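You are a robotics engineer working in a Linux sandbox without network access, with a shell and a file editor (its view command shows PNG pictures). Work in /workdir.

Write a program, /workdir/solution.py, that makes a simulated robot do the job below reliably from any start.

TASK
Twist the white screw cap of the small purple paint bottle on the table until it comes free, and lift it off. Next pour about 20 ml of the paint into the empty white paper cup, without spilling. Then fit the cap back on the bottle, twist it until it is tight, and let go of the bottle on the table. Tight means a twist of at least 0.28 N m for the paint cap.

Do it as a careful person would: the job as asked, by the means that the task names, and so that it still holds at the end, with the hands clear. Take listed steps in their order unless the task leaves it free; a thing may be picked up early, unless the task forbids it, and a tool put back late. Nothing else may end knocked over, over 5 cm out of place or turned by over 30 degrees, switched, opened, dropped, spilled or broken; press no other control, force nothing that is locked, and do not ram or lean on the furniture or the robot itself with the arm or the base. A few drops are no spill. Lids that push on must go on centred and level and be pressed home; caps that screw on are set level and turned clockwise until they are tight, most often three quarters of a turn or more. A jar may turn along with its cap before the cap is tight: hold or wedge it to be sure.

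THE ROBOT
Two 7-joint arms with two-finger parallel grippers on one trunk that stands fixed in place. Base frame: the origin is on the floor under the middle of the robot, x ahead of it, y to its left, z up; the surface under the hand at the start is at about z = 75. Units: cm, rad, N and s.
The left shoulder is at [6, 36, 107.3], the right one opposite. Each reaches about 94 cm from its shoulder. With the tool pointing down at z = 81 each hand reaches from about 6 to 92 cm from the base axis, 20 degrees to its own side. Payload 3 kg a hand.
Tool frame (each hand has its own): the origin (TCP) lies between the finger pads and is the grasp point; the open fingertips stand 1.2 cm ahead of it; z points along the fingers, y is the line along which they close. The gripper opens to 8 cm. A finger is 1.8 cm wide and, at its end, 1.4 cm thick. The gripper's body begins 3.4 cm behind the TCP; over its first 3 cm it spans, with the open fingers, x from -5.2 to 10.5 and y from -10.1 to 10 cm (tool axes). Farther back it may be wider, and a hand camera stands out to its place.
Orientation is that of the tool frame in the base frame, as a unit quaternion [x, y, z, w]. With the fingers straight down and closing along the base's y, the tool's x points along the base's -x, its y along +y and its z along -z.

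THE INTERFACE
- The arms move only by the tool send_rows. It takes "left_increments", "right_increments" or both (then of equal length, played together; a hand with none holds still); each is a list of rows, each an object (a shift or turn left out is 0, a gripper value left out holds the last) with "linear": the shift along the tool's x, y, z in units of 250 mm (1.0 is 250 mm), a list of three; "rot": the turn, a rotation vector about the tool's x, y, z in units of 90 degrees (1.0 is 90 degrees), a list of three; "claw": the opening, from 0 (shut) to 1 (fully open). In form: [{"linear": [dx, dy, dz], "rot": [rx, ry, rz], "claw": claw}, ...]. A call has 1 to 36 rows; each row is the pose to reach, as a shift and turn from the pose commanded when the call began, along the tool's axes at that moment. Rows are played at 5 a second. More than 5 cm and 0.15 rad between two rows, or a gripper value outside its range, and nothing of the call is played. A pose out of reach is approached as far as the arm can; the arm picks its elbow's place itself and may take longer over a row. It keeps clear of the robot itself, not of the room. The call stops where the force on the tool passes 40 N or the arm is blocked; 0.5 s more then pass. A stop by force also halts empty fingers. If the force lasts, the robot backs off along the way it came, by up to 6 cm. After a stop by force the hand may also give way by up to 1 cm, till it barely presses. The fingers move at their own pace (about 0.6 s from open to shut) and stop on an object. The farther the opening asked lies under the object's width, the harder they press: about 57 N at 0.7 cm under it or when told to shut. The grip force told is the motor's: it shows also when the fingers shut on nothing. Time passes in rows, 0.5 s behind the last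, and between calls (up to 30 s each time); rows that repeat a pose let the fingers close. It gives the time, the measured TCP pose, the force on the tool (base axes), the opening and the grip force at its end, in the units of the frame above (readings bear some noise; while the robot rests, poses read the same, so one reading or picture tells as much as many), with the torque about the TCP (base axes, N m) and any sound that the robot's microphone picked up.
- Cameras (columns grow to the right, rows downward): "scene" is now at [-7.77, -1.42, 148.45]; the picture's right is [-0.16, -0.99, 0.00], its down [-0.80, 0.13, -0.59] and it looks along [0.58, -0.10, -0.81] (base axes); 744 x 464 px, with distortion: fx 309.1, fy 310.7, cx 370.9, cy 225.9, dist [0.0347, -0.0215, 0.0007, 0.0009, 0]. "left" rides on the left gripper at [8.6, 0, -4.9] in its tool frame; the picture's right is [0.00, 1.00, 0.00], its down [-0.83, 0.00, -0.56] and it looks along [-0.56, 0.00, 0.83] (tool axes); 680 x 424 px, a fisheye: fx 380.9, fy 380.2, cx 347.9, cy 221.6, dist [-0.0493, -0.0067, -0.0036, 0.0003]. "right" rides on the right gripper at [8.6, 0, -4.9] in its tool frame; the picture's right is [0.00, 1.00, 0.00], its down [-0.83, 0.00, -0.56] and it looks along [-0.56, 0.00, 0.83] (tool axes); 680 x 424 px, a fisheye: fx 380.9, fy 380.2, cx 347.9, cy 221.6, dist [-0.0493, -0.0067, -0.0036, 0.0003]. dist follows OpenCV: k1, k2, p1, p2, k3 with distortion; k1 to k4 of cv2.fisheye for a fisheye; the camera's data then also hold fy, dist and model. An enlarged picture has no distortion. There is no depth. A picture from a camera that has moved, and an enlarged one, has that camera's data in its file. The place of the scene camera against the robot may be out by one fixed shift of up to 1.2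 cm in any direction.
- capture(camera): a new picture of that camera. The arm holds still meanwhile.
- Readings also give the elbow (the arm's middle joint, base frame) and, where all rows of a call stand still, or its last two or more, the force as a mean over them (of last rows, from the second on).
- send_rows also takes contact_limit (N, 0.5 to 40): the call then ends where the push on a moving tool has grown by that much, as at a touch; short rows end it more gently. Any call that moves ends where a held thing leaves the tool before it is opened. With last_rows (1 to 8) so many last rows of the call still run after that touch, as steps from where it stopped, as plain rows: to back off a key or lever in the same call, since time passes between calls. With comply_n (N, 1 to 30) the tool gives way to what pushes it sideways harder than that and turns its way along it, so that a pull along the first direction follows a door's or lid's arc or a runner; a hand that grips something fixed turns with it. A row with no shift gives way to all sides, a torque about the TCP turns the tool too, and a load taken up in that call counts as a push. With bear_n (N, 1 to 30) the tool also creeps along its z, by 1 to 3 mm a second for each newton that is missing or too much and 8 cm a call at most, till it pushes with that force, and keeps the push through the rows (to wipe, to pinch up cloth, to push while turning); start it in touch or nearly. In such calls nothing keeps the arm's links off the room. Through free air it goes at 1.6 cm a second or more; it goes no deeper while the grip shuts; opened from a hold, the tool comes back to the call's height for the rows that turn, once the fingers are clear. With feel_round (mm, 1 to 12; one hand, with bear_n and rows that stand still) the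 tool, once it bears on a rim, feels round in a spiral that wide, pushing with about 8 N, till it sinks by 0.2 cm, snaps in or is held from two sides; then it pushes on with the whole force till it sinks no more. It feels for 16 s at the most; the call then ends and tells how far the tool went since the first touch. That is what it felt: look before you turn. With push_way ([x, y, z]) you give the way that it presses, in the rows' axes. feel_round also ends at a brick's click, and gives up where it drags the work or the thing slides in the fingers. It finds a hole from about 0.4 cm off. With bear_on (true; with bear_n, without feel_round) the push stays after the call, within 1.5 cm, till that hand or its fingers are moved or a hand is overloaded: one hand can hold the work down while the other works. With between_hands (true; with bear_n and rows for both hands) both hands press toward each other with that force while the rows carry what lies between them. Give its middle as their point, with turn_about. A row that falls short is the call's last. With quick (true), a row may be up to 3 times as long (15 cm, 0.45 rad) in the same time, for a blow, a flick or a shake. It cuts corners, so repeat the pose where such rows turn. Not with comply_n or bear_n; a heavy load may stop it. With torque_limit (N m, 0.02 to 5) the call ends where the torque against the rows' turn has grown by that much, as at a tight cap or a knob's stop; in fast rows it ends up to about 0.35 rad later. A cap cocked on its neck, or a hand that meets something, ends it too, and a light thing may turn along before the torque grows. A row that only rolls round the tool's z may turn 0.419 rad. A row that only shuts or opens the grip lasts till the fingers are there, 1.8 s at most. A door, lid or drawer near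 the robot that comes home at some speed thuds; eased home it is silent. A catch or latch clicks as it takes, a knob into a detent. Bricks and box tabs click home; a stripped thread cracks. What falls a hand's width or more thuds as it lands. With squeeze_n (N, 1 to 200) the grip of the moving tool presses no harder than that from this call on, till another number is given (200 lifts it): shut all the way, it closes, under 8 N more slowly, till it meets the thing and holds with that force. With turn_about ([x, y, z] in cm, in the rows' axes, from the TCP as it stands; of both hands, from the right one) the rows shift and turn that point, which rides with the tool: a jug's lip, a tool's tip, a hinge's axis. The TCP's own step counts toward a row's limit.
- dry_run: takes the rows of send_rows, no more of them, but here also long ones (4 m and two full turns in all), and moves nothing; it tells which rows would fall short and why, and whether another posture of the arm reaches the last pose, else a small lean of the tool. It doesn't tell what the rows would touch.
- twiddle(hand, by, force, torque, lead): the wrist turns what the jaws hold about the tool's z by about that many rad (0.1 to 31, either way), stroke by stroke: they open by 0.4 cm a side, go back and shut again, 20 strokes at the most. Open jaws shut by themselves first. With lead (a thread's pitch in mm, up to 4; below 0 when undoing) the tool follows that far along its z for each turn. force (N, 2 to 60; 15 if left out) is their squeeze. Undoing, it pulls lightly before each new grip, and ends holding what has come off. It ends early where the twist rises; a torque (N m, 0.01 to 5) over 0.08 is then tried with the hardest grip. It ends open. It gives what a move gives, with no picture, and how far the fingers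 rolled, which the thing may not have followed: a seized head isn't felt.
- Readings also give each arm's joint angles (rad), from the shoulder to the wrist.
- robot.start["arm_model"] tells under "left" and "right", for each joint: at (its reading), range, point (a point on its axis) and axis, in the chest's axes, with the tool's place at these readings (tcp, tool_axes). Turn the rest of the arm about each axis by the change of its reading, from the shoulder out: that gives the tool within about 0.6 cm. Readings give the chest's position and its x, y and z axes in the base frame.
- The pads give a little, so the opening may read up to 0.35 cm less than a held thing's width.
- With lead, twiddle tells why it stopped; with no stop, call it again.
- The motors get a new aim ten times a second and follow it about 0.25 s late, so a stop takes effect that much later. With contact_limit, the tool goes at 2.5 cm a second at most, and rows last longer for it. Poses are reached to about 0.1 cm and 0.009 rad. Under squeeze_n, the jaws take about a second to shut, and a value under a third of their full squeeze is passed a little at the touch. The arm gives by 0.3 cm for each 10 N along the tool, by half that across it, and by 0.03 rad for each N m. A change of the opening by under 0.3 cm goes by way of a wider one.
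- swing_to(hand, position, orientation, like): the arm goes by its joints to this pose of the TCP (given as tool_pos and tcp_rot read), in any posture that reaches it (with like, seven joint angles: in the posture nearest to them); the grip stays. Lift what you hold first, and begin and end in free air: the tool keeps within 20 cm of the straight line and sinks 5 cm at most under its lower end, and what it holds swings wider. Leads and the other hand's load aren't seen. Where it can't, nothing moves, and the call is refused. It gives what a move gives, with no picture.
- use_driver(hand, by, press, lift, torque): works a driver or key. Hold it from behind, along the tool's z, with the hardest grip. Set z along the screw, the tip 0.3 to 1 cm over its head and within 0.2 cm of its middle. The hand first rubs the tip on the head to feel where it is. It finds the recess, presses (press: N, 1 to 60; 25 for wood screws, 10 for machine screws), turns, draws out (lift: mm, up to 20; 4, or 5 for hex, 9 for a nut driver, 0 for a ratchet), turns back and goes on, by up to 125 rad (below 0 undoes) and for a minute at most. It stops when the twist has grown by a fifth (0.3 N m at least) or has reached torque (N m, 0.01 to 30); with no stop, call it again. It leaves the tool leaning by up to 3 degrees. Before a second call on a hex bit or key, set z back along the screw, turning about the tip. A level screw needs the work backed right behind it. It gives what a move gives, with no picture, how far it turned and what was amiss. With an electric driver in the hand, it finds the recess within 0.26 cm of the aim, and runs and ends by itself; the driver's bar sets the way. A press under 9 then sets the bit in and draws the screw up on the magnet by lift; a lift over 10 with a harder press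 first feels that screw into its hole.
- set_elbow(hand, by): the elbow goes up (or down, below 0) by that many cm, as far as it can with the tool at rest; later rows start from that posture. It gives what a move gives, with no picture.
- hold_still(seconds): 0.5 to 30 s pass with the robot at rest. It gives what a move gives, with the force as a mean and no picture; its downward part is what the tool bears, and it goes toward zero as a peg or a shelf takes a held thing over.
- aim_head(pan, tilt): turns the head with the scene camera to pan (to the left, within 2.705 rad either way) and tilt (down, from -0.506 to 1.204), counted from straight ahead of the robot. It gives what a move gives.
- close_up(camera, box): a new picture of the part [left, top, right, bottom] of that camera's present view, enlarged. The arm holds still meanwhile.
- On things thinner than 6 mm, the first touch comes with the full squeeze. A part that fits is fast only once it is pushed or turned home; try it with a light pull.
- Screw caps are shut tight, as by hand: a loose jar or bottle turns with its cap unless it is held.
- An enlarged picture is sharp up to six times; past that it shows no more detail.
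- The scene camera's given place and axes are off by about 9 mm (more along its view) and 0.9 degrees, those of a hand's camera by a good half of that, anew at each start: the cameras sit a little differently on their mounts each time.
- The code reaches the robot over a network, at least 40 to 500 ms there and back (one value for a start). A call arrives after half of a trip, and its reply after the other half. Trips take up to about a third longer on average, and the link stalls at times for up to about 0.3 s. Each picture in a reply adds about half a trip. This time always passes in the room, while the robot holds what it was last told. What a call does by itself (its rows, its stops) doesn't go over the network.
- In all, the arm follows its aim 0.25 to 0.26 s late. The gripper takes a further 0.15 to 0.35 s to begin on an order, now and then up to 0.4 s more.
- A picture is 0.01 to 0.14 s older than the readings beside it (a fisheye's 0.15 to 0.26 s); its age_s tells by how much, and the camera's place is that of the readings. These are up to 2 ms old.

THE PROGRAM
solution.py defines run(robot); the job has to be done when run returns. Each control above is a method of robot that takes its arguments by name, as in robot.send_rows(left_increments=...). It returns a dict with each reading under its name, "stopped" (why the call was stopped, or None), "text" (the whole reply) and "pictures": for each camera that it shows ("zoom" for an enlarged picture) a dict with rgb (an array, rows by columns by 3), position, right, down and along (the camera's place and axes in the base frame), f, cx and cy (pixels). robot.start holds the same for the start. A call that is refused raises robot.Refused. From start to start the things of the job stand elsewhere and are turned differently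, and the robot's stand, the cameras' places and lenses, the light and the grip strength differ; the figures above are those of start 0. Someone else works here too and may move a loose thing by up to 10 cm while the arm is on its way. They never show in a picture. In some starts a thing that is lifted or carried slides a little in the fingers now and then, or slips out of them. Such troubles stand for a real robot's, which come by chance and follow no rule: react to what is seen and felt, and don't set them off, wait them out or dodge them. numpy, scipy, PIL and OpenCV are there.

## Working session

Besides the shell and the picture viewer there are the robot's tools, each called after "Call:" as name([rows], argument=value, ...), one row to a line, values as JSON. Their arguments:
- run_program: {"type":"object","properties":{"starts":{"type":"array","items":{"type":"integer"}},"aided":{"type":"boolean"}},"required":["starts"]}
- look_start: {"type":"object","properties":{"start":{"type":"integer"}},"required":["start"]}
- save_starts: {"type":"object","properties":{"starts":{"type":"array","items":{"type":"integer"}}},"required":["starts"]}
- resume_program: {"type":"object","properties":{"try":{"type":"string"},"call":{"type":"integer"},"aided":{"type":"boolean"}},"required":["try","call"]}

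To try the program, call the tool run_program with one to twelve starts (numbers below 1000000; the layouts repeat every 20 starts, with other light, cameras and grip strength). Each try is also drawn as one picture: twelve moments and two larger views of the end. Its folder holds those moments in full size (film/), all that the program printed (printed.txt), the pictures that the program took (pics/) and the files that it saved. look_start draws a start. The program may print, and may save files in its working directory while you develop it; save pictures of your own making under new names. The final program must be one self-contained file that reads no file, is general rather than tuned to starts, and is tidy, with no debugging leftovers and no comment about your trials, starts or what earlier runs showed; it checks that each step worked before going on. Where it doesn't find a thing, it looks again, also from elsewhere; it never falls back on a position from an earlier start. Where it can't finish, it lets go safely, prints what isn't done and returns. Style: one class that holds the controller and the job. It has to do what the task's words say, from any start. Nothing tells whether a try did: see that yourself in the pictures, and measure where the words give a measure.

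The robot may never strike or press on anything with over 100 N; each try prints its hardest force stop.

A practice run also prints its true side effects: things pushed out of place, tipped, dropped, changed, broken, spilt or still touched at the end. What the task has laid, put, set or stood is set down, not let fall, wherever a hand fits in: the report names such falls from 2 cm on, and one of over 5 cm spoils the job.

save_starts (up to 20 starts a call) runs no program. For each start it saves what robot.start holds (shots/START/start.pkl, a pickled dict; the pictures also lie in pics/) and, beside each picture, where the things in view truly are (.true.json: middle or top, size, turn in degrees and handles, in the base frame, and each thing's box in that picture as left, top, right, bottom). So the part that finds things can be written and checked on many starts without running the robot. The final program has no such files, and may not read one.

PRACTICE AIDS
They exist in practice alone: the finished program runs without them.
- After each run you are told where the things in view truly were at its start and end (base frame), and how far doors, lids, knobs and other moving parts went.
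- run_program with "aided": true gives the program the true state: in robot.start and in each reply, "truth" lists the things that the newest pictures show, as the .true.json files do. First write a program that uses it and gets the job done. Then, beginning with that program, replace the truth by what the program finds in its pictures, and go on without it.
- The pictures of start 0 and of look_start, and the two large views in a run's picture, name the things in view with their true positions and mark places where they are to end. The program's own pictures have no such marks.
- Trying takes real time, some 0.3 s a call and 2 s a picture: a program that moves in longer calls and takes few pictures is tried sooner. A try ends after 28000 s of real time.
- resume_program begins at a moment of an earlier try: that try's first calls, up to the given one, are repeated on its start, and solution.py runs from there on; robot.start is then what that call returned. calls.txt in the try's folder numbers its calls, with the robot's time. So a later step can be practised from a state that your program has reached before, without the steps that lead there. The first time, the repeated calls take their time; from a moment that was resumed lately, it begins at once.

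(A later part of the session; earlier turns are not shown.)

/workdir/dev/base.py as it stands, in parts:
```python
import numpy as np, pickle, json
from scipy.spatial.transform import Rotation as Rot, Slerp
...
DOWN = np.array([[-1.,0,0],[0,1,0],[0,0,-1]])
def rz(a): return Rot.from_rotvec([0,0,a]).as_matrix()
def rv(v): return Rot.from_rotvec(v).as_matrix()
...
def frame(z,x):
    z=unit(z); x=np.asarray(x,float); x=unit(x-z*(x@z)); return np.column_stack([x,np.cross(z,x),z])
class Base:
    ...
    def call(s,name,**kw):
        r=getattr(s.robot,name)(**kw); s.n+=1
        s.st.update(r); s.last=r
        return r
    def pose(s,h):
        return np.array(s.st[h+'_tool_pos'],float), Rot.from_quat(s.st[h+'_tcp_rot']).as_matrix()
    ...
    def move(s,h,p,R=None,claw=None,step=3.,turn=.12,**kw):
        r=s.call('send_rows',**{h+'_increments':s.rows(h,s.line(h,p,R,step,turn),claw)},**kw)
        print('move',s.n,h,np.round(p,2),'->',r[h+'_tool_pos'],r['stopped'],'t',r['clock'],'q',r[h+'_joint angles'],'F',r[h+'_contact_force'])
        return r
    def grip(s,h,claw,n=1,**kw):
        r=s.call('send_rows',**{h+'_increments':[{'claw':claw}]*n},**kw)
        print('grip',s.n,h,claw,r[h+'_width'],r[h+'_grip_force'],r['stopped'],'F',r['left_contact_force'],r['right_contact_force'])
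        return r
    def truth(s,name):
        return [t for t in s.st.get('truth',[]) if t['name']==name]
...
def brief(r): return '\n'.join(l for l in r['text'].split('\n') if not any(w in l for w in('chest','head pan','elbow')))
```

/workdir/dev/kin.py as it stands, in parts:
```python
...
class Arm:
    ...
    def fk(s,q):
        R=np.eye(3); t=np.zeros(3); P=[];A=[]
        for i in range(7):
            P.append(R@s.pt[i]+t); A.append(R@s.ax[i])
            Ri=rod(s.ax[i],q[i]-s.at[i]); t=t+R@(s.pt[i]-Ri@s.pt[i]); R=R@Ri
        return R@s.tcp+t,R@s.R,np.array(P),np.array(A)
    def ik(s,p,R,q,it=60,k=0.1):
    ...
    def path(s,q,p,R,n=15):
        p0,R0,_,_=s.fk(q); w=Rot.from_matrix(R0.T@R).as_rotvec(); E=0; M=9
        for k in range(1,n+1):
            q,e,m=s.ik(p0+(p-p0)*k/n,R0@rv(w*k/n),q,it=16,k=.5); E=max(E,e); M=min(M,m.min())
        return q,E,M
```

```bash
cd /workdir && ls . dev runs && cat > dev/k3.py <<'E'
from kin import *
L=Arm('left'); Rr=Arm('right')
for H in ([50,14,100],[50,12,88],[50,0,88],[54,0,88],[46,-5,88]):
    q,e,m=L.ik(np.array(H,float),frame([0,-1,0],[0,0,-1]),[.57,.53,-.22,2.27,1.97,1.54,-2.78]); print(H,q,round(e,3),m.min())
for yaw in (-150,-120,-90,0,90,180,230):
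    q0=[.55,.21,.16,2.2,-.05,.74,.74-np.radians(yaw)]
    q,e,m=Rr.ik(np.array([50,0,93.]),rz(np.radians(yaw))@DOWN,q0,k=0); print(yaw,q,round(e,3))
print('viewer')
for C in ([88.2,10.5],[84.4,13.6],[83.6,-8.2],[73,-18.6],[67,-2]):
    C=np.r_[C,82.4]
    for az,t in ((40,55),(55,55),(55,68),(70,60)):
        a=np.radians(az); hd=np.array([np.cos(a),np.sin(a),0]); t=np.radians(t)
        RV=frame(hd*np.sin(t)+[0,0,-np.cos(t)],[0,0,1]); cam=C-hd*10+[0,0,20]
        q,e,m=Rr.ik(cam-RV@[8.6,0,-4.9],RV,[.3,.7,0,1.5,-.8,.4,-2.6],it=80,k=.3); print(C,az,round(np.degrees(t)),q.round(2),round(e,3),m.min().round(2),Rr.fk(q)[2][[3,5]].round(0).tolist())
E
cd dev && python3 k3.py
```

```text
.:
dev
pics
runs
shots
solution.py
start0

dev:
base.py
cam.py
e1.py
e2.py
e3.py
e4.py
f1.py
k1.py
k2.py
kin.py
m0.png
m1.png
m2.png
m3.png
mont.py
summ.py
v.png

runs:
002_start0
003_start0
004_start0
005_start0
[50, 14, 100] [ 0.424  0.188 -0.398  2.453  1.635  1.618 -2.624] 0.0 0.5835184067198909
[50, 12, 88] [ 0.402  0.537 -0.322  2.342  1.736  1.691 -2.836] 0.0 0.6946088263105006
[50, 0, 88] [ 0.519  0.557 -0.165  2.26   1.956  1.527 -2.803] 0.0 0.776406078824512
[54, 0, 88] [ 0.483  0.618 -0.16   2.14   1.931  1.519 -2.744] 0.0 0.8970840217330629
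[46, -5, 88] [ 0.591  0.529 -0.095  2.305  2.071  1.462 -2.847] 0.0 0.7322552337458692
-150 [ 1.941  1.47  -1.661  2.027  1.44   1.607  2.077] 0.449
-120 [ 1.934  0.981 -1.432  2.055  1.081  1.202  2.077] 0.033
-90 [ 1.239  0.29  -0.566  2.135  0.222  0.772  2.077] 0.028
0 [ 0.539  0.248  0.15   2.139 -0.053  0.758  0.722] 0.0
90 [ 0.539  0.248  0.15   2.139 -0.053  0.758 -0.848] 0.0
180 [ 0.539  0.248  0.15   2.139 -0.053  0.758 -2.419] 0.0
230 [ 0.539  0.248  0.15   2.139 -0.053  0.758 -3.292] 0.0
viewer
[88.2 10.5 82.4] 40 55 [-0.08  1.11  0.66  1.29 -1.45  0.02 -2.41] 0.0 0.6 [[38.0, -33.0, 115.0], [68.0, -14.0, 99.0]]
[88.2 10.5 82.4] 55 55 [-0.33  1.45  1.18  1.29 -1.15  0.28 -3.36] 0.0 0.28 [[38.0, -39.0, 108.0], [68.0, -15.0, 97.0]]
[88.2 10.5 82.4] 55 68 [-0.28  1.65  1.31  1.18 -1.15  0.12 -3.55] 0.0 0.08 [[38.0, -37.0, 103.0], [68.0, -13.0, 93.0]]
[88.2 10.5 82.4] 70 60 [-0.29  1.73  1.7   1.05 -1.16  0.67 -3.65] 0.31 0.0 [[38.0, -37.0, 103.0], [72.0, -17.0, 103.0]]
[84.4 13.6 82.4] 40 55 [ 0.32  0.93  0.09  1.35 -1.31 -0.23 -2.08] 0.0 0.35 [[34.0, -26.0, 120.0], [66.0, -12.0, 101.0]]
[84.4 13.6 82.4] 55 55 [-0.3   1.35  1.08  1.39 -1.24  0.19 -3.14] 0.0 0.38 [[38.0, -38.0, 110.0], [66.0, -13.0, 97.0]]
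[84.4 13.6 82.4] 55 68 [-0.25  1.52  1.14  1.25 -1.29 -0.01 -3.23] 0.0 0.21 [[39.0, -36.0, 105.0], [66.0, -11.0, 92.0]]
[84.4 13.6 82.4] 70 60 [-0.34  1.73  1.58  1.22 -1.2   0.56 -3.65] 0.16 0.0 [[38.0, -39.0, 102.0], [69.0, -14.0, 99.0]]
[83.6 -8.2 82.4] 40 55 [-0.29  0.78  0.43  1.83 -1.11 -0.36 -2.72] 0.0 0.21 [[33.0, -41.0, 124.0], [61.0, -32.0, 98.0]]
[83.6 -8.2 82.4] 55 55 [-0.89  1.45  1.28  1.77 -1.22  0.32 -3.48] 0.0 0.17 [[32.0, -56.0, 109.0], [63.0, -33.0, 98.0]]
[83.6 -8.2 82.4] 55 68 [-0.86  1.64  1.32  1.71 -1.22  0.17 -3.63] 0.0 0.02 [[33.0, -54.0, 103.0], [63.0, -31.0, 93.0]]
[83.6 -8.2 82.4] 70 60 [-0.86  1.73  1.6   1.57 -1.16  0.73 -3.65] 0.286 0.0 [[33.0, -54.0, 103.0], [67.0, -35.0, 102.0]]
[ 73.  -18.6  82.4] 40 55 [-0.72  0.61  0.63  2.32 -0.98 -0.51 -3.08] 0.0 0.07 [[27.0, -48.0, 129.0], [48.0, -40.0, 97.0]]
[ 73.  -18.6  82.4] 55 55 [-1.34  1.43  1.3   2.19 -1.28  0.33 -3.52] 0.0 0.12 [[21.0, -65.0, 110.0], [52.0, -43.0, 98.0]]
[ 73.  -18.6  82.4] 55 68 [-0.92  1.11  0.89  1.78 -2.11 -0.48 -2.4 ] 0.0 0.1 [[30.0, -57.0, 117.0], [61.0, -47.0, 94.0]]
[ 73.  -18.6  82.4] 70 60 [-1.33  1.73  1.49  2.01 -1.17  0.75 -3.65] 0.287 0.0 [[21.0, -64.0, 102.0], [56.0, -46.0, 100.0]]
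[67.  -2.  82.4] 40 55 [ 0.28  0.43  0.04  2.46 -0.47 -0.58 -3.02] 0.189 0.0 [[26.0, -30.0, 133.0], [42.0, -24.0, 97.0]]
[67.  -2.  82.4] 55 55 [-0.47  0.63  0.64  2.29 -1.01 -0.49 -3.06] 0.0 0.09 [[30.0, -43.0, 129.0], [49.0, -29.0, 97.0]]
[67.  -2.  82.4] 55 68 [-0.55  0.86  0.77  2.27 -0.82 -0.58 -3.42] 0.096 0.0 [[33.0, -46.0, 123.0], [47.0, -26.0, 93.0]]
[67.  -2.  82.4] 70 60 [-1.06  1.51  1.29  2.15 -1.27  0.28 -3.59] 0.0 0.06 [[28.0, -60.0, 107.0], [52.0, -31.0, 96.0]]
```

```bash
cd /workdir/dev && cat >> kin.py <<'E'
HS=np.array([[0,y,z,3.0] for y in (-7.5,-4,0,4,7.5) for z in (-6.2,-9)]+[[0,0,z,5] for z in (-13,-17,-21,-24.5)]+[[8.6,0,-5.7,2.8],[5,0,-8,1.5],[-3.5,0,-6.5,2.7],[0,2.4,0,1.4],[0,-2.4,0,1.4],[0,3,-2,1.5],[0,-3,-2,1.5]])
def spheres(arm,q):
    p,R,P,A=arm.fk(q); S=[np.r_[p+R@h[:3],h[3]] for h in HS]
    S+=[np.r_[P[5]+(P[3]-P[5])*k,6.5+2.5*k] for k in (0,.25,.5,.75,1)]
    return np.array(S)
def gap(S,T): return (np.linalg.norm(S[:,None,:3]-T[None,:,:3],axis=2)-S[:,None,3]-T[None,:,3]).min()
def pp(C,psi,phi,deg):
    a=np.radians(psi); hd=np.array([np.cos(a),np.sin(a),0]); t=np.radians(deg)
    R=rv(np.cross([0,0,1],hd)*t)@frame(hd,[0,0,-1])@rv([np.radians(phi),0,0])
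    return C+hd*.4+[0,0,3.]-(R@[-4.8,0,0])+[0,0,1.1],R
E
cat > k4.py <<'E'
from kin import *
import itertools
L=Arm('left'); Rr=Arm('right')
q0=np.array([0.52,.56,-.165,2.26,1.96,1.53,-2.8])
Cs=[np.r_[c,82.4] for c in ([88.2,10.5],[83.6,-8.2],[73,-18.6],[67,-2],[70,12])]
LS=[]
for C in Cs:
    q=q0; S=[]
    for d in (55,95):
        q,e,m=L.path(q,*pp(C,-90,-35,d),n=6); S.append(spheres(L,q))
    LS.append(np.vstack(S))
res=[]
for caz,az,t,roll in itertools.product((-120,-100,-80),(0,20,40,60),(25,40,55),range(-180,180,30)):
    a=np.radians(az); hd=np.array([np.cos(a),np.sin(a),0]); tt=np.radians(t)
    RV=frame(hd*np.sin(tt)+[0,0,-np.cos(tt)],[0,0,-1])@rz(np.radians(roll))
    off=np.array([10*np.cos(np.radians(caz)),10*np.sin(np.radians(caz)),19])
    d=RV.T@(-off-[0,0,2]); x,y,z=d[1],d@[-.83,0,-.56],d@[-.56,0,.83]; r=np.hypot(x,y); k=np.arctan2(r,z)/r*380
    u,v=x*k,y*k
    if abs(u)>220 or v<-150 or v>45: continue
    M=9;G=99;top=0;low=999;Q=[]
    for C,S in zip(Cs,LS):
        r7=np.radians(roll if roll<=120 else roll-360)
        q,e,m=Rr.ik(C+off-RV@[8.6,0,-4.9],RV,[.3,.7,0,1.5,0,.4,r7],it=30,k=.4)
        M=min(M,m.min() if e<.005 else -e, q[3]-.6)
        if M<.15: break
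        T=spheres(Rr,q); G=min(G,gap(S,T)); near=T[:,0]+T[:,3]>74
        top=max(top,(T[:,2]+T[:,3])[near].max() if near.any() else 0); low=min(low,(T[:,2]-T[:,3]).min()); Q.append(q)
    if M>=.15: res.append((round(M,2),round(G,1),round(top),round(low),caz,az,t,roll,round(u),round(v),Q[1].round(1)))
res.sort(key=lambda r:-min(r[0],.5)*10-min(r[1],6))
for r in res[:25]: print(*r)
E
time python3 k4.py
```

```text
0.4 2.7 116 91 -80 40 40 -180 -145 -47 [-0.7  1.2  1.1  1.6 -1.1  0.4 -3.2]
0.32 2.7 121 92 -80 40 25 -180 -148 -141 [-0.7  1.1  1.1  1.5 -1.   0.8 -3.2]
0.42 1.6 117 91 -80 60 40 -150 -29 -59 [-0.7  1.3  1.2  1.6 -0.9  0.6 -3.2]
0.25 2.5 117 91 -100 20 40 150 -217 -131 [-0.6  0.9  0.8  1.7 -1.3  0.3 -3. ]
0.41 0.7 121 92 -80 20 25 -180 -167 -85 [-0.4  0.7  0.6  1.7 -0.7  0.5 -2.9]
0.3 1.7 121 92 -80 60 25 -150 -77 -142 [-0.7  1.1  1.1  1.5 -0.8  0.8 -3.1]
0.46 -0.3 119 92 -80 60 40 -120 56 -65 [-0.6  1.   1.   1.7 -0.5  0.4 -2.8]
0.36 0.7 116 91 -100 40 40 -180 -107 -91 [-0.8  1.1  1.1  1.7 -1.2  0.4 -3.1]
0.5 -0.9 117 91 -100 60 40 -150 3 -107 [-0.8  1.2  1.2  1.7 -0.9  0.5 -3.1]
0.24 1.5 112 90 -80 60 55 -150 14 26 [-0.8  1.5  1.3  1.6 -0.9  0.4 -3.3]
0.37 0.1 114 90 -80 60 55 -120 131 -5 [-0.7  1.2  1.2  1.7 -0.6  0.3 -2.8]
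0.32 0.5 116 91 -80 20 40 -180 -166 8 [-0.3  0.8  0.5  1.7 -0.9  0.1 -2.7]
0.57 -1.5 119 92 -100 60 40 -120 62 -122 [-0.7  0.9  1.1  1.8 -0.5  0.4 -2.7]
0.41 -0.6 117 91 -80 40 40 -150 -44 -4 [-0.5  0.9  0.8  1.7 -0.8  0.2 -2.7]
0.39 -0.6 121 92 -80 40 25 -150 -88 -85 [-0.4  0.8  0.7  1.7 -0.5  0.5 -2.8]
0.67 -2.0 121 92 -100 20 25 -180 -148 -141 [-0.4  0.6  0.6  1.8 -0.7  0.4 -2.9]
0.66 -2.0 121 92 -100 40 25 -150 -77 -142 [-0.5  0.7  0.8  1.8 -0.5  0.5 -2.8]
0.58 -2.2 121 92 -100 0 25 -180 -167 -85 [ 0.2  0.5  0.   1.8 -0.3  0.4 -2.6]
0.35 -1.0 119 92 -80 40 40 -120 66 -9 [-0.3  0.8  0.6  1.7 -0.2  0.2 -2.5]
0.21 0.1 121 95 -80 60 40 -90 129 -108 [-0.4  0.8  0.8  1.6 -0.   0.4 -2.5]
0.27 -0.8 122 93 -80 60 25 -120 -26 -117 [-0.4  0.8  0.8  1.6 -0.3  0.7 -2.8]
0.4 -2.1 116 92 -100 20 40 -120 66 -9 [ 0.3  0.6  0.1  1.8 -0.1  0.  -2.1]
0.29 -1.0 114 90 -100 60 55 -120 143 -62 [-0.8  1.2  1.2  1.8 -0.7  0.2 -2.8]
0.5 -3.2 122 93 -100 40 25 -120 -26 -117 [-0.1  0.6  0.4  1.8 -0.1  0.4 -2.5]
0.28 -1.1 112 90 -100 60 55 -150 48 -19 [-0.8  1.4  1.3  1.7 -1.   0.3 -3.2]
real	0m3.075s
user	0m3.156s
sys	0m0.044s
```

```bash
cd /workdir/dev && sed -e 's/for d in (55,95)/for d in (55,90)/; s/pp(C,-90,-35,d)/pp(C,PSI,-35,d)/; s/^import itertools/import itertools,sys; PSI=float(sys.argv[1])/; s/10\*np.cos(np.radians(caz)),10\*np.sin(np.radians(caz)),19/11.5*np.cos(np.radians(caz)),11.5*np.sin(np.radians(caz)),18/; s/(-120,-100,-80),(0,20,40,60),(25,40,55),range(-180,180,30)/(-130,-115,-100,-85),(0,10,20,30,40,50,60),(30,37,45,55),range(-180,180,15)/; s/res\[:25\]/res[:10]/; s/-min(r\[1\],6))/-min(r[1],6)+max(r[2]-115,0))/' k4.py > k5.py; for p in -90 -105 -115; do echo psi $p; python3 k5.py $p; done
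```

```text
psi -90
0.17 6.0 113 89 -85 40 45 165 -201 -86 [-0.8  1.3  1.2  1.5 -1.3  0.4 -3.5]
0.47 4.0 116 90 -85 30 37 165 -215 -111 [-0.7  1.1  1.   1.6 -1.2  0.4 -3.2]
0.37 3.7 113 89 -130 60 55 120 -128 -103 [-0.5  1.   0.9  1.6  0.4  0.4  0.6]
0.47 3.1 116 90 -85 40 37 -180 -161 -95 [-0.7  1.2  1.1  1.6 -1.1  0.5 -3.2]
0.18 5.9 116 90 -85 40 37 165 -190 -136 [-0.8  1.3  1.2  1.5 -1.2  0.6 -3.5]
0.28 3.6 113 89 -130 50 55 120 -146 -131 [-0.6  1.   0.9  1.7  0.4  0.2  0.7]
0.15 4.9 113 89 -85 50 45 -180 -138 -71 [-0.8  1.4  1.3  1.5 -1.1  0.5 -3.5]
0.16 4.7 113 89 -100 40 45 165 -158 -114 [-0.8  1.3  1.2  1.6 -1.3  0.4 -3.4]
0.35 3.7 116 91 -130 60 45 120 -73 -143 [-0.4  0.9  0.7  1.5  0.4  0.5  0.7]
0.38 2.4 113 89 -85 50 45 -165 -95 -44 [-0.8  1.3  1.2  1.6 -1.1  0.4 -3.2]
psi -105
0.47 4.6 116 90 -85 30 37 165 -215 -111 [-0.7  1.1  1.   1.6 -1.2  0.4 -3.2]
0.17 6.8 113 89 -85 40 45 165 -201 -86 [-0.8  1.3  1.2  1.5 -1.3  0.4 -3.5]
0.16 6.0 113 89 -100 40 45 165 -158 -114 [-0.8  1.3  1.2  1.6 -1.3  0.4 -3.4]
0.47 3.6 116 90 -85 40 37 -180 -161 -95 [-0.7  1.2  1.1  1.6 -1.1  0.5 -3.2]
0.15 5.6 113 89 -85 50 45 -180 -138 -71 [-0.8  1.4  1.3  1.5 -1.1  0.5 -3.5]
0.18 6.6 116 90 -85 40 37 165 -190 -136 [-0.8  1.3  1.2  1.5 -1.2  0.6 -3.5]
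0.37 3.0 113 89 -130 60 55 120 -128 -103 [-0.5  1.   0.9  1.6  0.4  0.4  0.6]
0.49 2.8 116 90 -100 40 37 -180 -126 -133 [-0.8  1.1  1.1  1.7 -1.2  0.4 -3.1]
0.2 4.5 113 89 -100 50 45 -180 -97 -100 [-0.9  1.4  1.2  1.7 -1.2  0.5 -3.4]
0.38 2.7 113 89 -85 50 45 -165 -95 -44 [-0.8  1.3  1.2  1.6 -1.1  0.4 -3.2]
psi -115
0.47 6.1 116 90 -85 30 37 165 -215 -111 [-0.7  1.1  1.   1.6 -1.2  0.4 -3.2]
0.47 5.1 116 90 -85 40 37 -180 -161 -95 [-0.7  1.2  1.1  1.6 -1.1  0.5 -3.2]
0.49 4.5 116 90 -100 40 37 -180 -126 -133 [-0.8  1.1  1.1  1.7 -1.2  0.4 -3.1]
0.36 5.6 116 90 -100 30 37 165 -177 -147 [-0.8  1.   1.   1.7 -1.3  0.4 -3.1]
0.2 6.2 113 89 -100 50 45 -180 -97 -100 [-0.9  1.4  1.2  1.7 -1.2  0.5 -3.4]
0.38 4.0 113 89 -85 50 45 -165 -95 -44 [-0.8  1.3  1.2  1.6 -1.1  0.4 -3.2]
0.17 8.3 113 89 -85 40 45 165 -201 -86 [-0.8  1.3  1.2  1.5 -1.3  0.4 -3.5]
0.37 3.9 113 89 -130 60 55 120 -128 -103 [-0.5  1.   0.9  1.6  0.4  0.4  0.6]
0.23 5.3 113 89 -115 50 45 -180 -50 -119 [-0.9  1.3  1.2  1.8 -1.2  0.4 -3.3]
0.16 7.6 113 89 -100 40 45 165 -158 -114 [-0.8  1.3  1.2  1.6 -1.3  0.4 -3.4]
```

```bash
cd /workdir && sed -i 's/^import numpy as np, pickle, json/import numpy as np, pickle, json, time/; s/        r=getattr(s.robot,name)(\*\*kw); s.n+=1/        t0=time.time(); c0=s.st.get("clock",0); r=getattr(s.robot,name)(**kw); s.n+=1; s.log.append((s.n,name,round(r.get("clock",c0)-c0,1),round(time.time()-t0,1)))/' dev/base.py && cat > dev/e5.py <<'E'
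def run(robot):
    s=Base(robot)
    try: go(s)
    finally: open('times.txt','w').write('\n'.join(map(str,s.log))); print(' '*3000)
def go(s):
    b=np.array(s.truth('paint bottle')[0]['centre'])
    s.call('aim_head',pan=0.,tilt=0.75)
    RB=frame([0,-1,0],[0,0,-1]); H=np.array([50,0,88.])
    s.move('right',[48,-36,108]); s.move('left',[52,36,108])
    s.call('capture',camera='scene'); s.call('close_up',camera='scene',box=[232,125,512,300])
    Y=lambda d: rz(np.radians(d))@DOWN
    s.move('right',[b[0],b[1],100],Y(60),step=4,turn=.14); s.call('capture',camera='right')
    s.move('right',[b[0],b[1],89],Y(110)); s.call('capture',camera='right')
    s.move('right',[b[0],b[1],89],Y(-50),turn=.14); s.call('capture',camera='right')
    s.move('right',[b[0],b[1],84],Y(-50),claw=.6,step=1.5); s.move('right',[b[0],b[1],84],Y(-50))
    s.grip('right',0,squeeze_n=200)
    s.call('capture',camera='right')
    s.move('right',[b[0],b[1],86],Y(-50),step=1)
    s.move('right',H+[0,0,5],Y(-50),step=2); s.move('right',H+[0,0,5],Y(-50))
    r=s.call('swing_to',hand='left',position=[50,26,102],orientation=Rot.from_matrix(RB).as_quat().tolist(),like=[.3,.2,-.45,2.45,1.4,1.7,-2.6]); print(brief(r))
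    s.move('left',H+[0,9,0],RB)
    s.call('capture',camera='left'); s.call('capture',camera='right'); print(s.T('paint bottle'),s.T('paint cap'))
    s.move('left',H,RB,step=1.5); s.move('left',H,RB)
    s.grip('left',0,squeeze_n=200)
    s.call('capture',camera='left')
    def roll(a,dz=0,n=1,**kw):
        r=s.call('send_rows',right_increments=[{'rot':[0,0,a*k/n/(np.pi/2)],'linear':[0,0,dz*k/n/25]} for k in range(1,n+1)],**kw)
        print('roll',s.n,a,r['stopped'],'z',r['right_tool_pos'],'q7',r['right_joint angles'][6],'T',r['right_ft_torque'],r['left_ft_torque'],'F',r['right_contact_force'],'w',r['right_width'],r['left_width'],s.T('paint bottle'),s.T('paint cap'),r.get('sound',''))
    s.call('capture',camera='right')
    for a in (.03,.03,.04,.1,.1,.1): roll(-a)
    roll(-1,-.05,8); roll(-1.5,-.07,11); roll(-1.5,-.07,11)
    r=s.call('twiddle',hand='right',by=-9,force=25,lead=-3); print(brief(r)); print(s.T('paint bottle'),s.T('paint cap'))
    p,R=s.pose('right'); s.move('right',p+[0,0,3],R,step=.5,contact_limit=5)
    s.call('capture',camera='right'); print(s.T('paint bottle'),s.T('paint cap'))
    s.move('right',p+[0,0,.3],R,step=1); s.move('right',p-[0,0,.9],R,step=.1,contact_limit=3); print(s.T('paint bottle'),s.T('paint cap'))
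    r=s.call('twiddle',hand='right',by=12,force=25,lead=3,torque=.36); print(brief(r)); print(s.T('paint bottle'),s.T('paint cap'))
    s.grip('right',0,squeeze_n=200)
    for a in (.01,.01,.01,.02,.02,.03,.05,.05,.1,.1,.1): roll(a)
E
cat dev/base.py dev/e5.py > solution.py
```

```text
(no output)
```

Call:
run_program(starts=[1,3], aided=true)

```text
start 1: the program ran to its end; ended at 121 s after 54 calls; force stops 0; side effects: paint purple is still touched; paint purple/cap is still touched; picture: runs/006_start1/film.png
truly, at the start (base frame, cm): paint bottle middle [62.6, 0.6, 79.4], turned 111.0 degrees; paper cup middle [88.2, 10.5, 78.8], turned 58.0 degrees; sifting flap middle [72.3, -25.0, 84.7], turned to -0.0 degrees (shut 0.0, open 100.0); pouring flap middle [72.7, -27.4, 84.7], turned to -0.0 degrees (shut 0.0, open 100.0); lamp head middle [86.0, -2.5, 120.6], turned to 0.0 degrees (shut -40.0, open 40.0); sifting flap middle [77.7, -33.3, 84.7], turned to -0.0 degrees (shut 0.0, open 100.0); fabric blossom middle [61.8, 33.8, 75.6], turned -65.0 degrees; pouring flap middle [77.3, -35.7, 84.7], turned to -0.0 degrees (shut 0.0, open 100.0); paper plate middle [65.0, 37.2, 75.8], turned -90.0 degrees; glitter shaker middle [72.5, -26.2, 79.7], turned -82.0 degrees; fabric blossom middle [68.3, 33.9, 75.6], turned -15.0 degrees; fabric blossom middle [61.9, 40.4, 75.6], turned -90.0 degrees; paper cup middle [65.0, -36.5, 78.6], turned -90.0 degrees; fabric blossom middle [68.2, 40.3, 75.6], turned -40.0 degrees; craft stick middle [58.5, -27.0, 75.1], turned -78.0 degrees; paint cap middle [62.6, 0.6, 83.4], turned 111.0 degrees
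truly, at the end (base frame, cm): paint bottle middle [50.0, 0.0, 88.4], turned 105.0 degrees; paper cup middle [88.2, 10.5, 78.8], turned 58.0 degrees; paint cap middle [50.0, 0.0, 92.4], turned 18.0 degrees; craft stick middle [58.5, -27.0, 75.1], turned -78.0 degrees; craft mat middle [80.1, 2.6, 75.1], turned -90.0 degrees; sifting flap middle [72.3, -25.0, 84.7], turned to -0.0 degrees (shut 0.0, open 100.0); frosted plastic sheet middle [82.6, -0.7, 75.2], turned -85.0 degrees; glitter shaker middle [72.5, -26.2, 79.7], turned -82.0 degrees; pouring flap middle [72.7, -27.4, 84.7], turned to -0.0 degrees (shut 0.0, open 100.0); fabric blossom middle [61.8, 33.8, 75.6], turned -65.0 degrees; paper cup middle [87.6, -5.2, 78.8], turned -90.0 degrees; fabric blossom middle [68.3, 33.9, 75.6], turned -15.0 degrees; paper cup middle [65.0, -36.5, 78.6], turned -90.0 degrees; paper plate middle [65.0, 37.2, 75.8], turned -90.0 degrees; sifting flap middle [77.7, -33.3, 84.7], turned to -0.0 degrees (shut 0.0, open 100.0); fabric blossom middle [61.9, 40.4, 75.6], turned -90.0 degrees
truly, parts that move: sifting flap turns from 0 (shut) to 100 (open) degrees: -0 at the start, -0 to -0 on the way, -0 at the end; pouring flap turns from 0 (shut) to 100 (open) degrees: -0 at the start, -0 to -0 on the way, -0 at the end; lamp head turns from -40 (shut) to 40 (open) degrees: 0 at the start, 0 to 0 on the way, 0 at the end; sifting flap turns from 0 (shut) to 100 (open) degrees: -0 at the start, -0 to -0 on the way, -0 at the end; pouring flap turns from 0 (shut) to 100 (open) degrees: -0 at the start, -0 to -0 on the way, -0 at the end; sifting flap turns from 0 (shut) to 100 (open) degrees: -0 at the start, -0 to -0 on the way, -0 at the end; sifting flap turns from 0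 (shut) to 100 (open) degrees: -0 at the start, -0 to -0 on the way, -0 at the end; pouring flap turns from 0 (shut) to 100 (open) degrees: -0 at the start, -0 to -0 on the way, -0 at the end

start 3: the program ran to its end; ended at 103 s after 54 calls; force stops 0; side effects: paint purple is still touched; paint purple/cap is still touched; picture: runs/006_start3/film.png
truly, at the start (base frame, cm): paint bottle middle [50.8, -5.0, 79.4], turned -177.0 degrees; paper cup middle [73.2, -1.6, 78.8], turned 154.0 degrees; paint cap middle [50.8, -5.0, 83.4], turned -177.0 degrees; pouring flap middle [67.7, -32.5, 84.7], turned to -0.0 degrees (shut 0.0, open 100.0); sifting flap middle [67.3, -30.0, 84.7], turned to -0.0 degrees (shut 0.0, open 100.0); sifting flap middle [72.7, -38.3, 84.7], turned to -0.0 degrees (shut 0.0, open 100.0); pouring flap middle [72.3, -40.8, 84.7], turned to -0.0 degrees (shut 0.0, open 100.0); fabric blossom middle [56.8, 28.8, 75.6], turned -65.0 degrees; fabric blossom middle [63.3, 28.9, 75.6], turned -15.0 degrees; lamp head middle [81.0, -7.5, 120.6], turned to 0.0 degrees (shut -40.0, open 40.0); paper plate middle [60.0, 32.2, 75.8], turned -90.0 degrees; glitter shaker middle [67.5, -31.2, 79.7], turned -82.0 degrees; sifting flap middle [77.2, -46.3, 84.7], turned to -0.0 degrees (shut 0.0, open 100.0); paper cup middle [60.0, -41.5, 78.6], turned -90.0 degrees; glitter shaker middle [72.5, -39.5, 79.7], turned -100.0 degrees; pouring flap middle [77.8, -48.7, 84.7], turned to -0.0 degrees (shut 0.0, open 100.0)
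truly, at the end (base frame, cm): paint bottle middle [50.1, -0.1, 88.5], turned -165.0 degrees; paper cup middle [73.2, -1.6, 78.8], turned 154.0 degrees; paint cap middle [50.1, -0.2, 92.5], turned 42.0 degrees; craft mat middle [75.1, -2.4, 75.1], turned -90.0 degrees; frosted plastic sheet middle [77.5, -5.7, 75.2], turned -85.0 degrees; fabric blossom middle [56.8, 28.8, 75.6], turned -65.0 degrees; fabric blossom middle [63.3, 28.9, 75.6], turned -15.0 degrees; craft stick middle [53.5, -32.0, 75.1], turned -78.0 degrees; sifting flap middle [67.3, -30.0, 84.7], turned to -0.0 degrees (shut 0.0, open 100.0); paper cup middle [82.6, -10.2, 78.8], turned -90.0 degrees; paper plate middle [60.0, 32.2, 75.8], turned -90.0 degrees; glitter shaker middle [67.5, -31.2, 79.7], turned -82.0 degrees; pouring flap middle [67.7, -32.5, 84.7], turned to -0.0 degrees (shut 0.0, open 100.0); fabric blossom middle [56.9, 35.4, 75.6], turned -90.0 degrees; fabric blossom middle [63.2, 35.3, 75.6], turned -40.0 degrees; lamp head middle [81.0, -7.5, 120.6], turned to 0.0 degrees (shut -40.0, open 40.0)
truly, parts that move: pouring flap turns from 0 (shut) to 100 (open) degrees: -0 at the start, -0 to -0 on the way, -0 at the end; sifting flap turns from 0 (shut) to 100 (open) degrees: -0 at the start, -0 to -0 on the way, -0 at the end; sifting flap turns from 0 (shut) to 100 (open) degrees: -0 at the start, -0 to -0 on the way, -0 at the end; pouring flap turns from 0 (shut) to 100 (open) degrees: -0 at the start, -0 to -0 on the way, -0 at the end; lamp head turns from -40 (shut) to 40 (open) degrees: 0 at the start, 0 to 0 on the way, 0 at the end; sifting flap turns from 0 (shut) to 100 (open) degrees: -0 at the start, -0 to -0 on the way, -0 at the end; pouring flap turns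 from 0 (shut) to 100 (open) degrees: -0 at the start, -0 to -0 on the way, -0 at the end; sifting flap turns from 0 (shut) to 100 (open) degrees: -0 at the start, -0 to -0 on the way, -0 at the end
```

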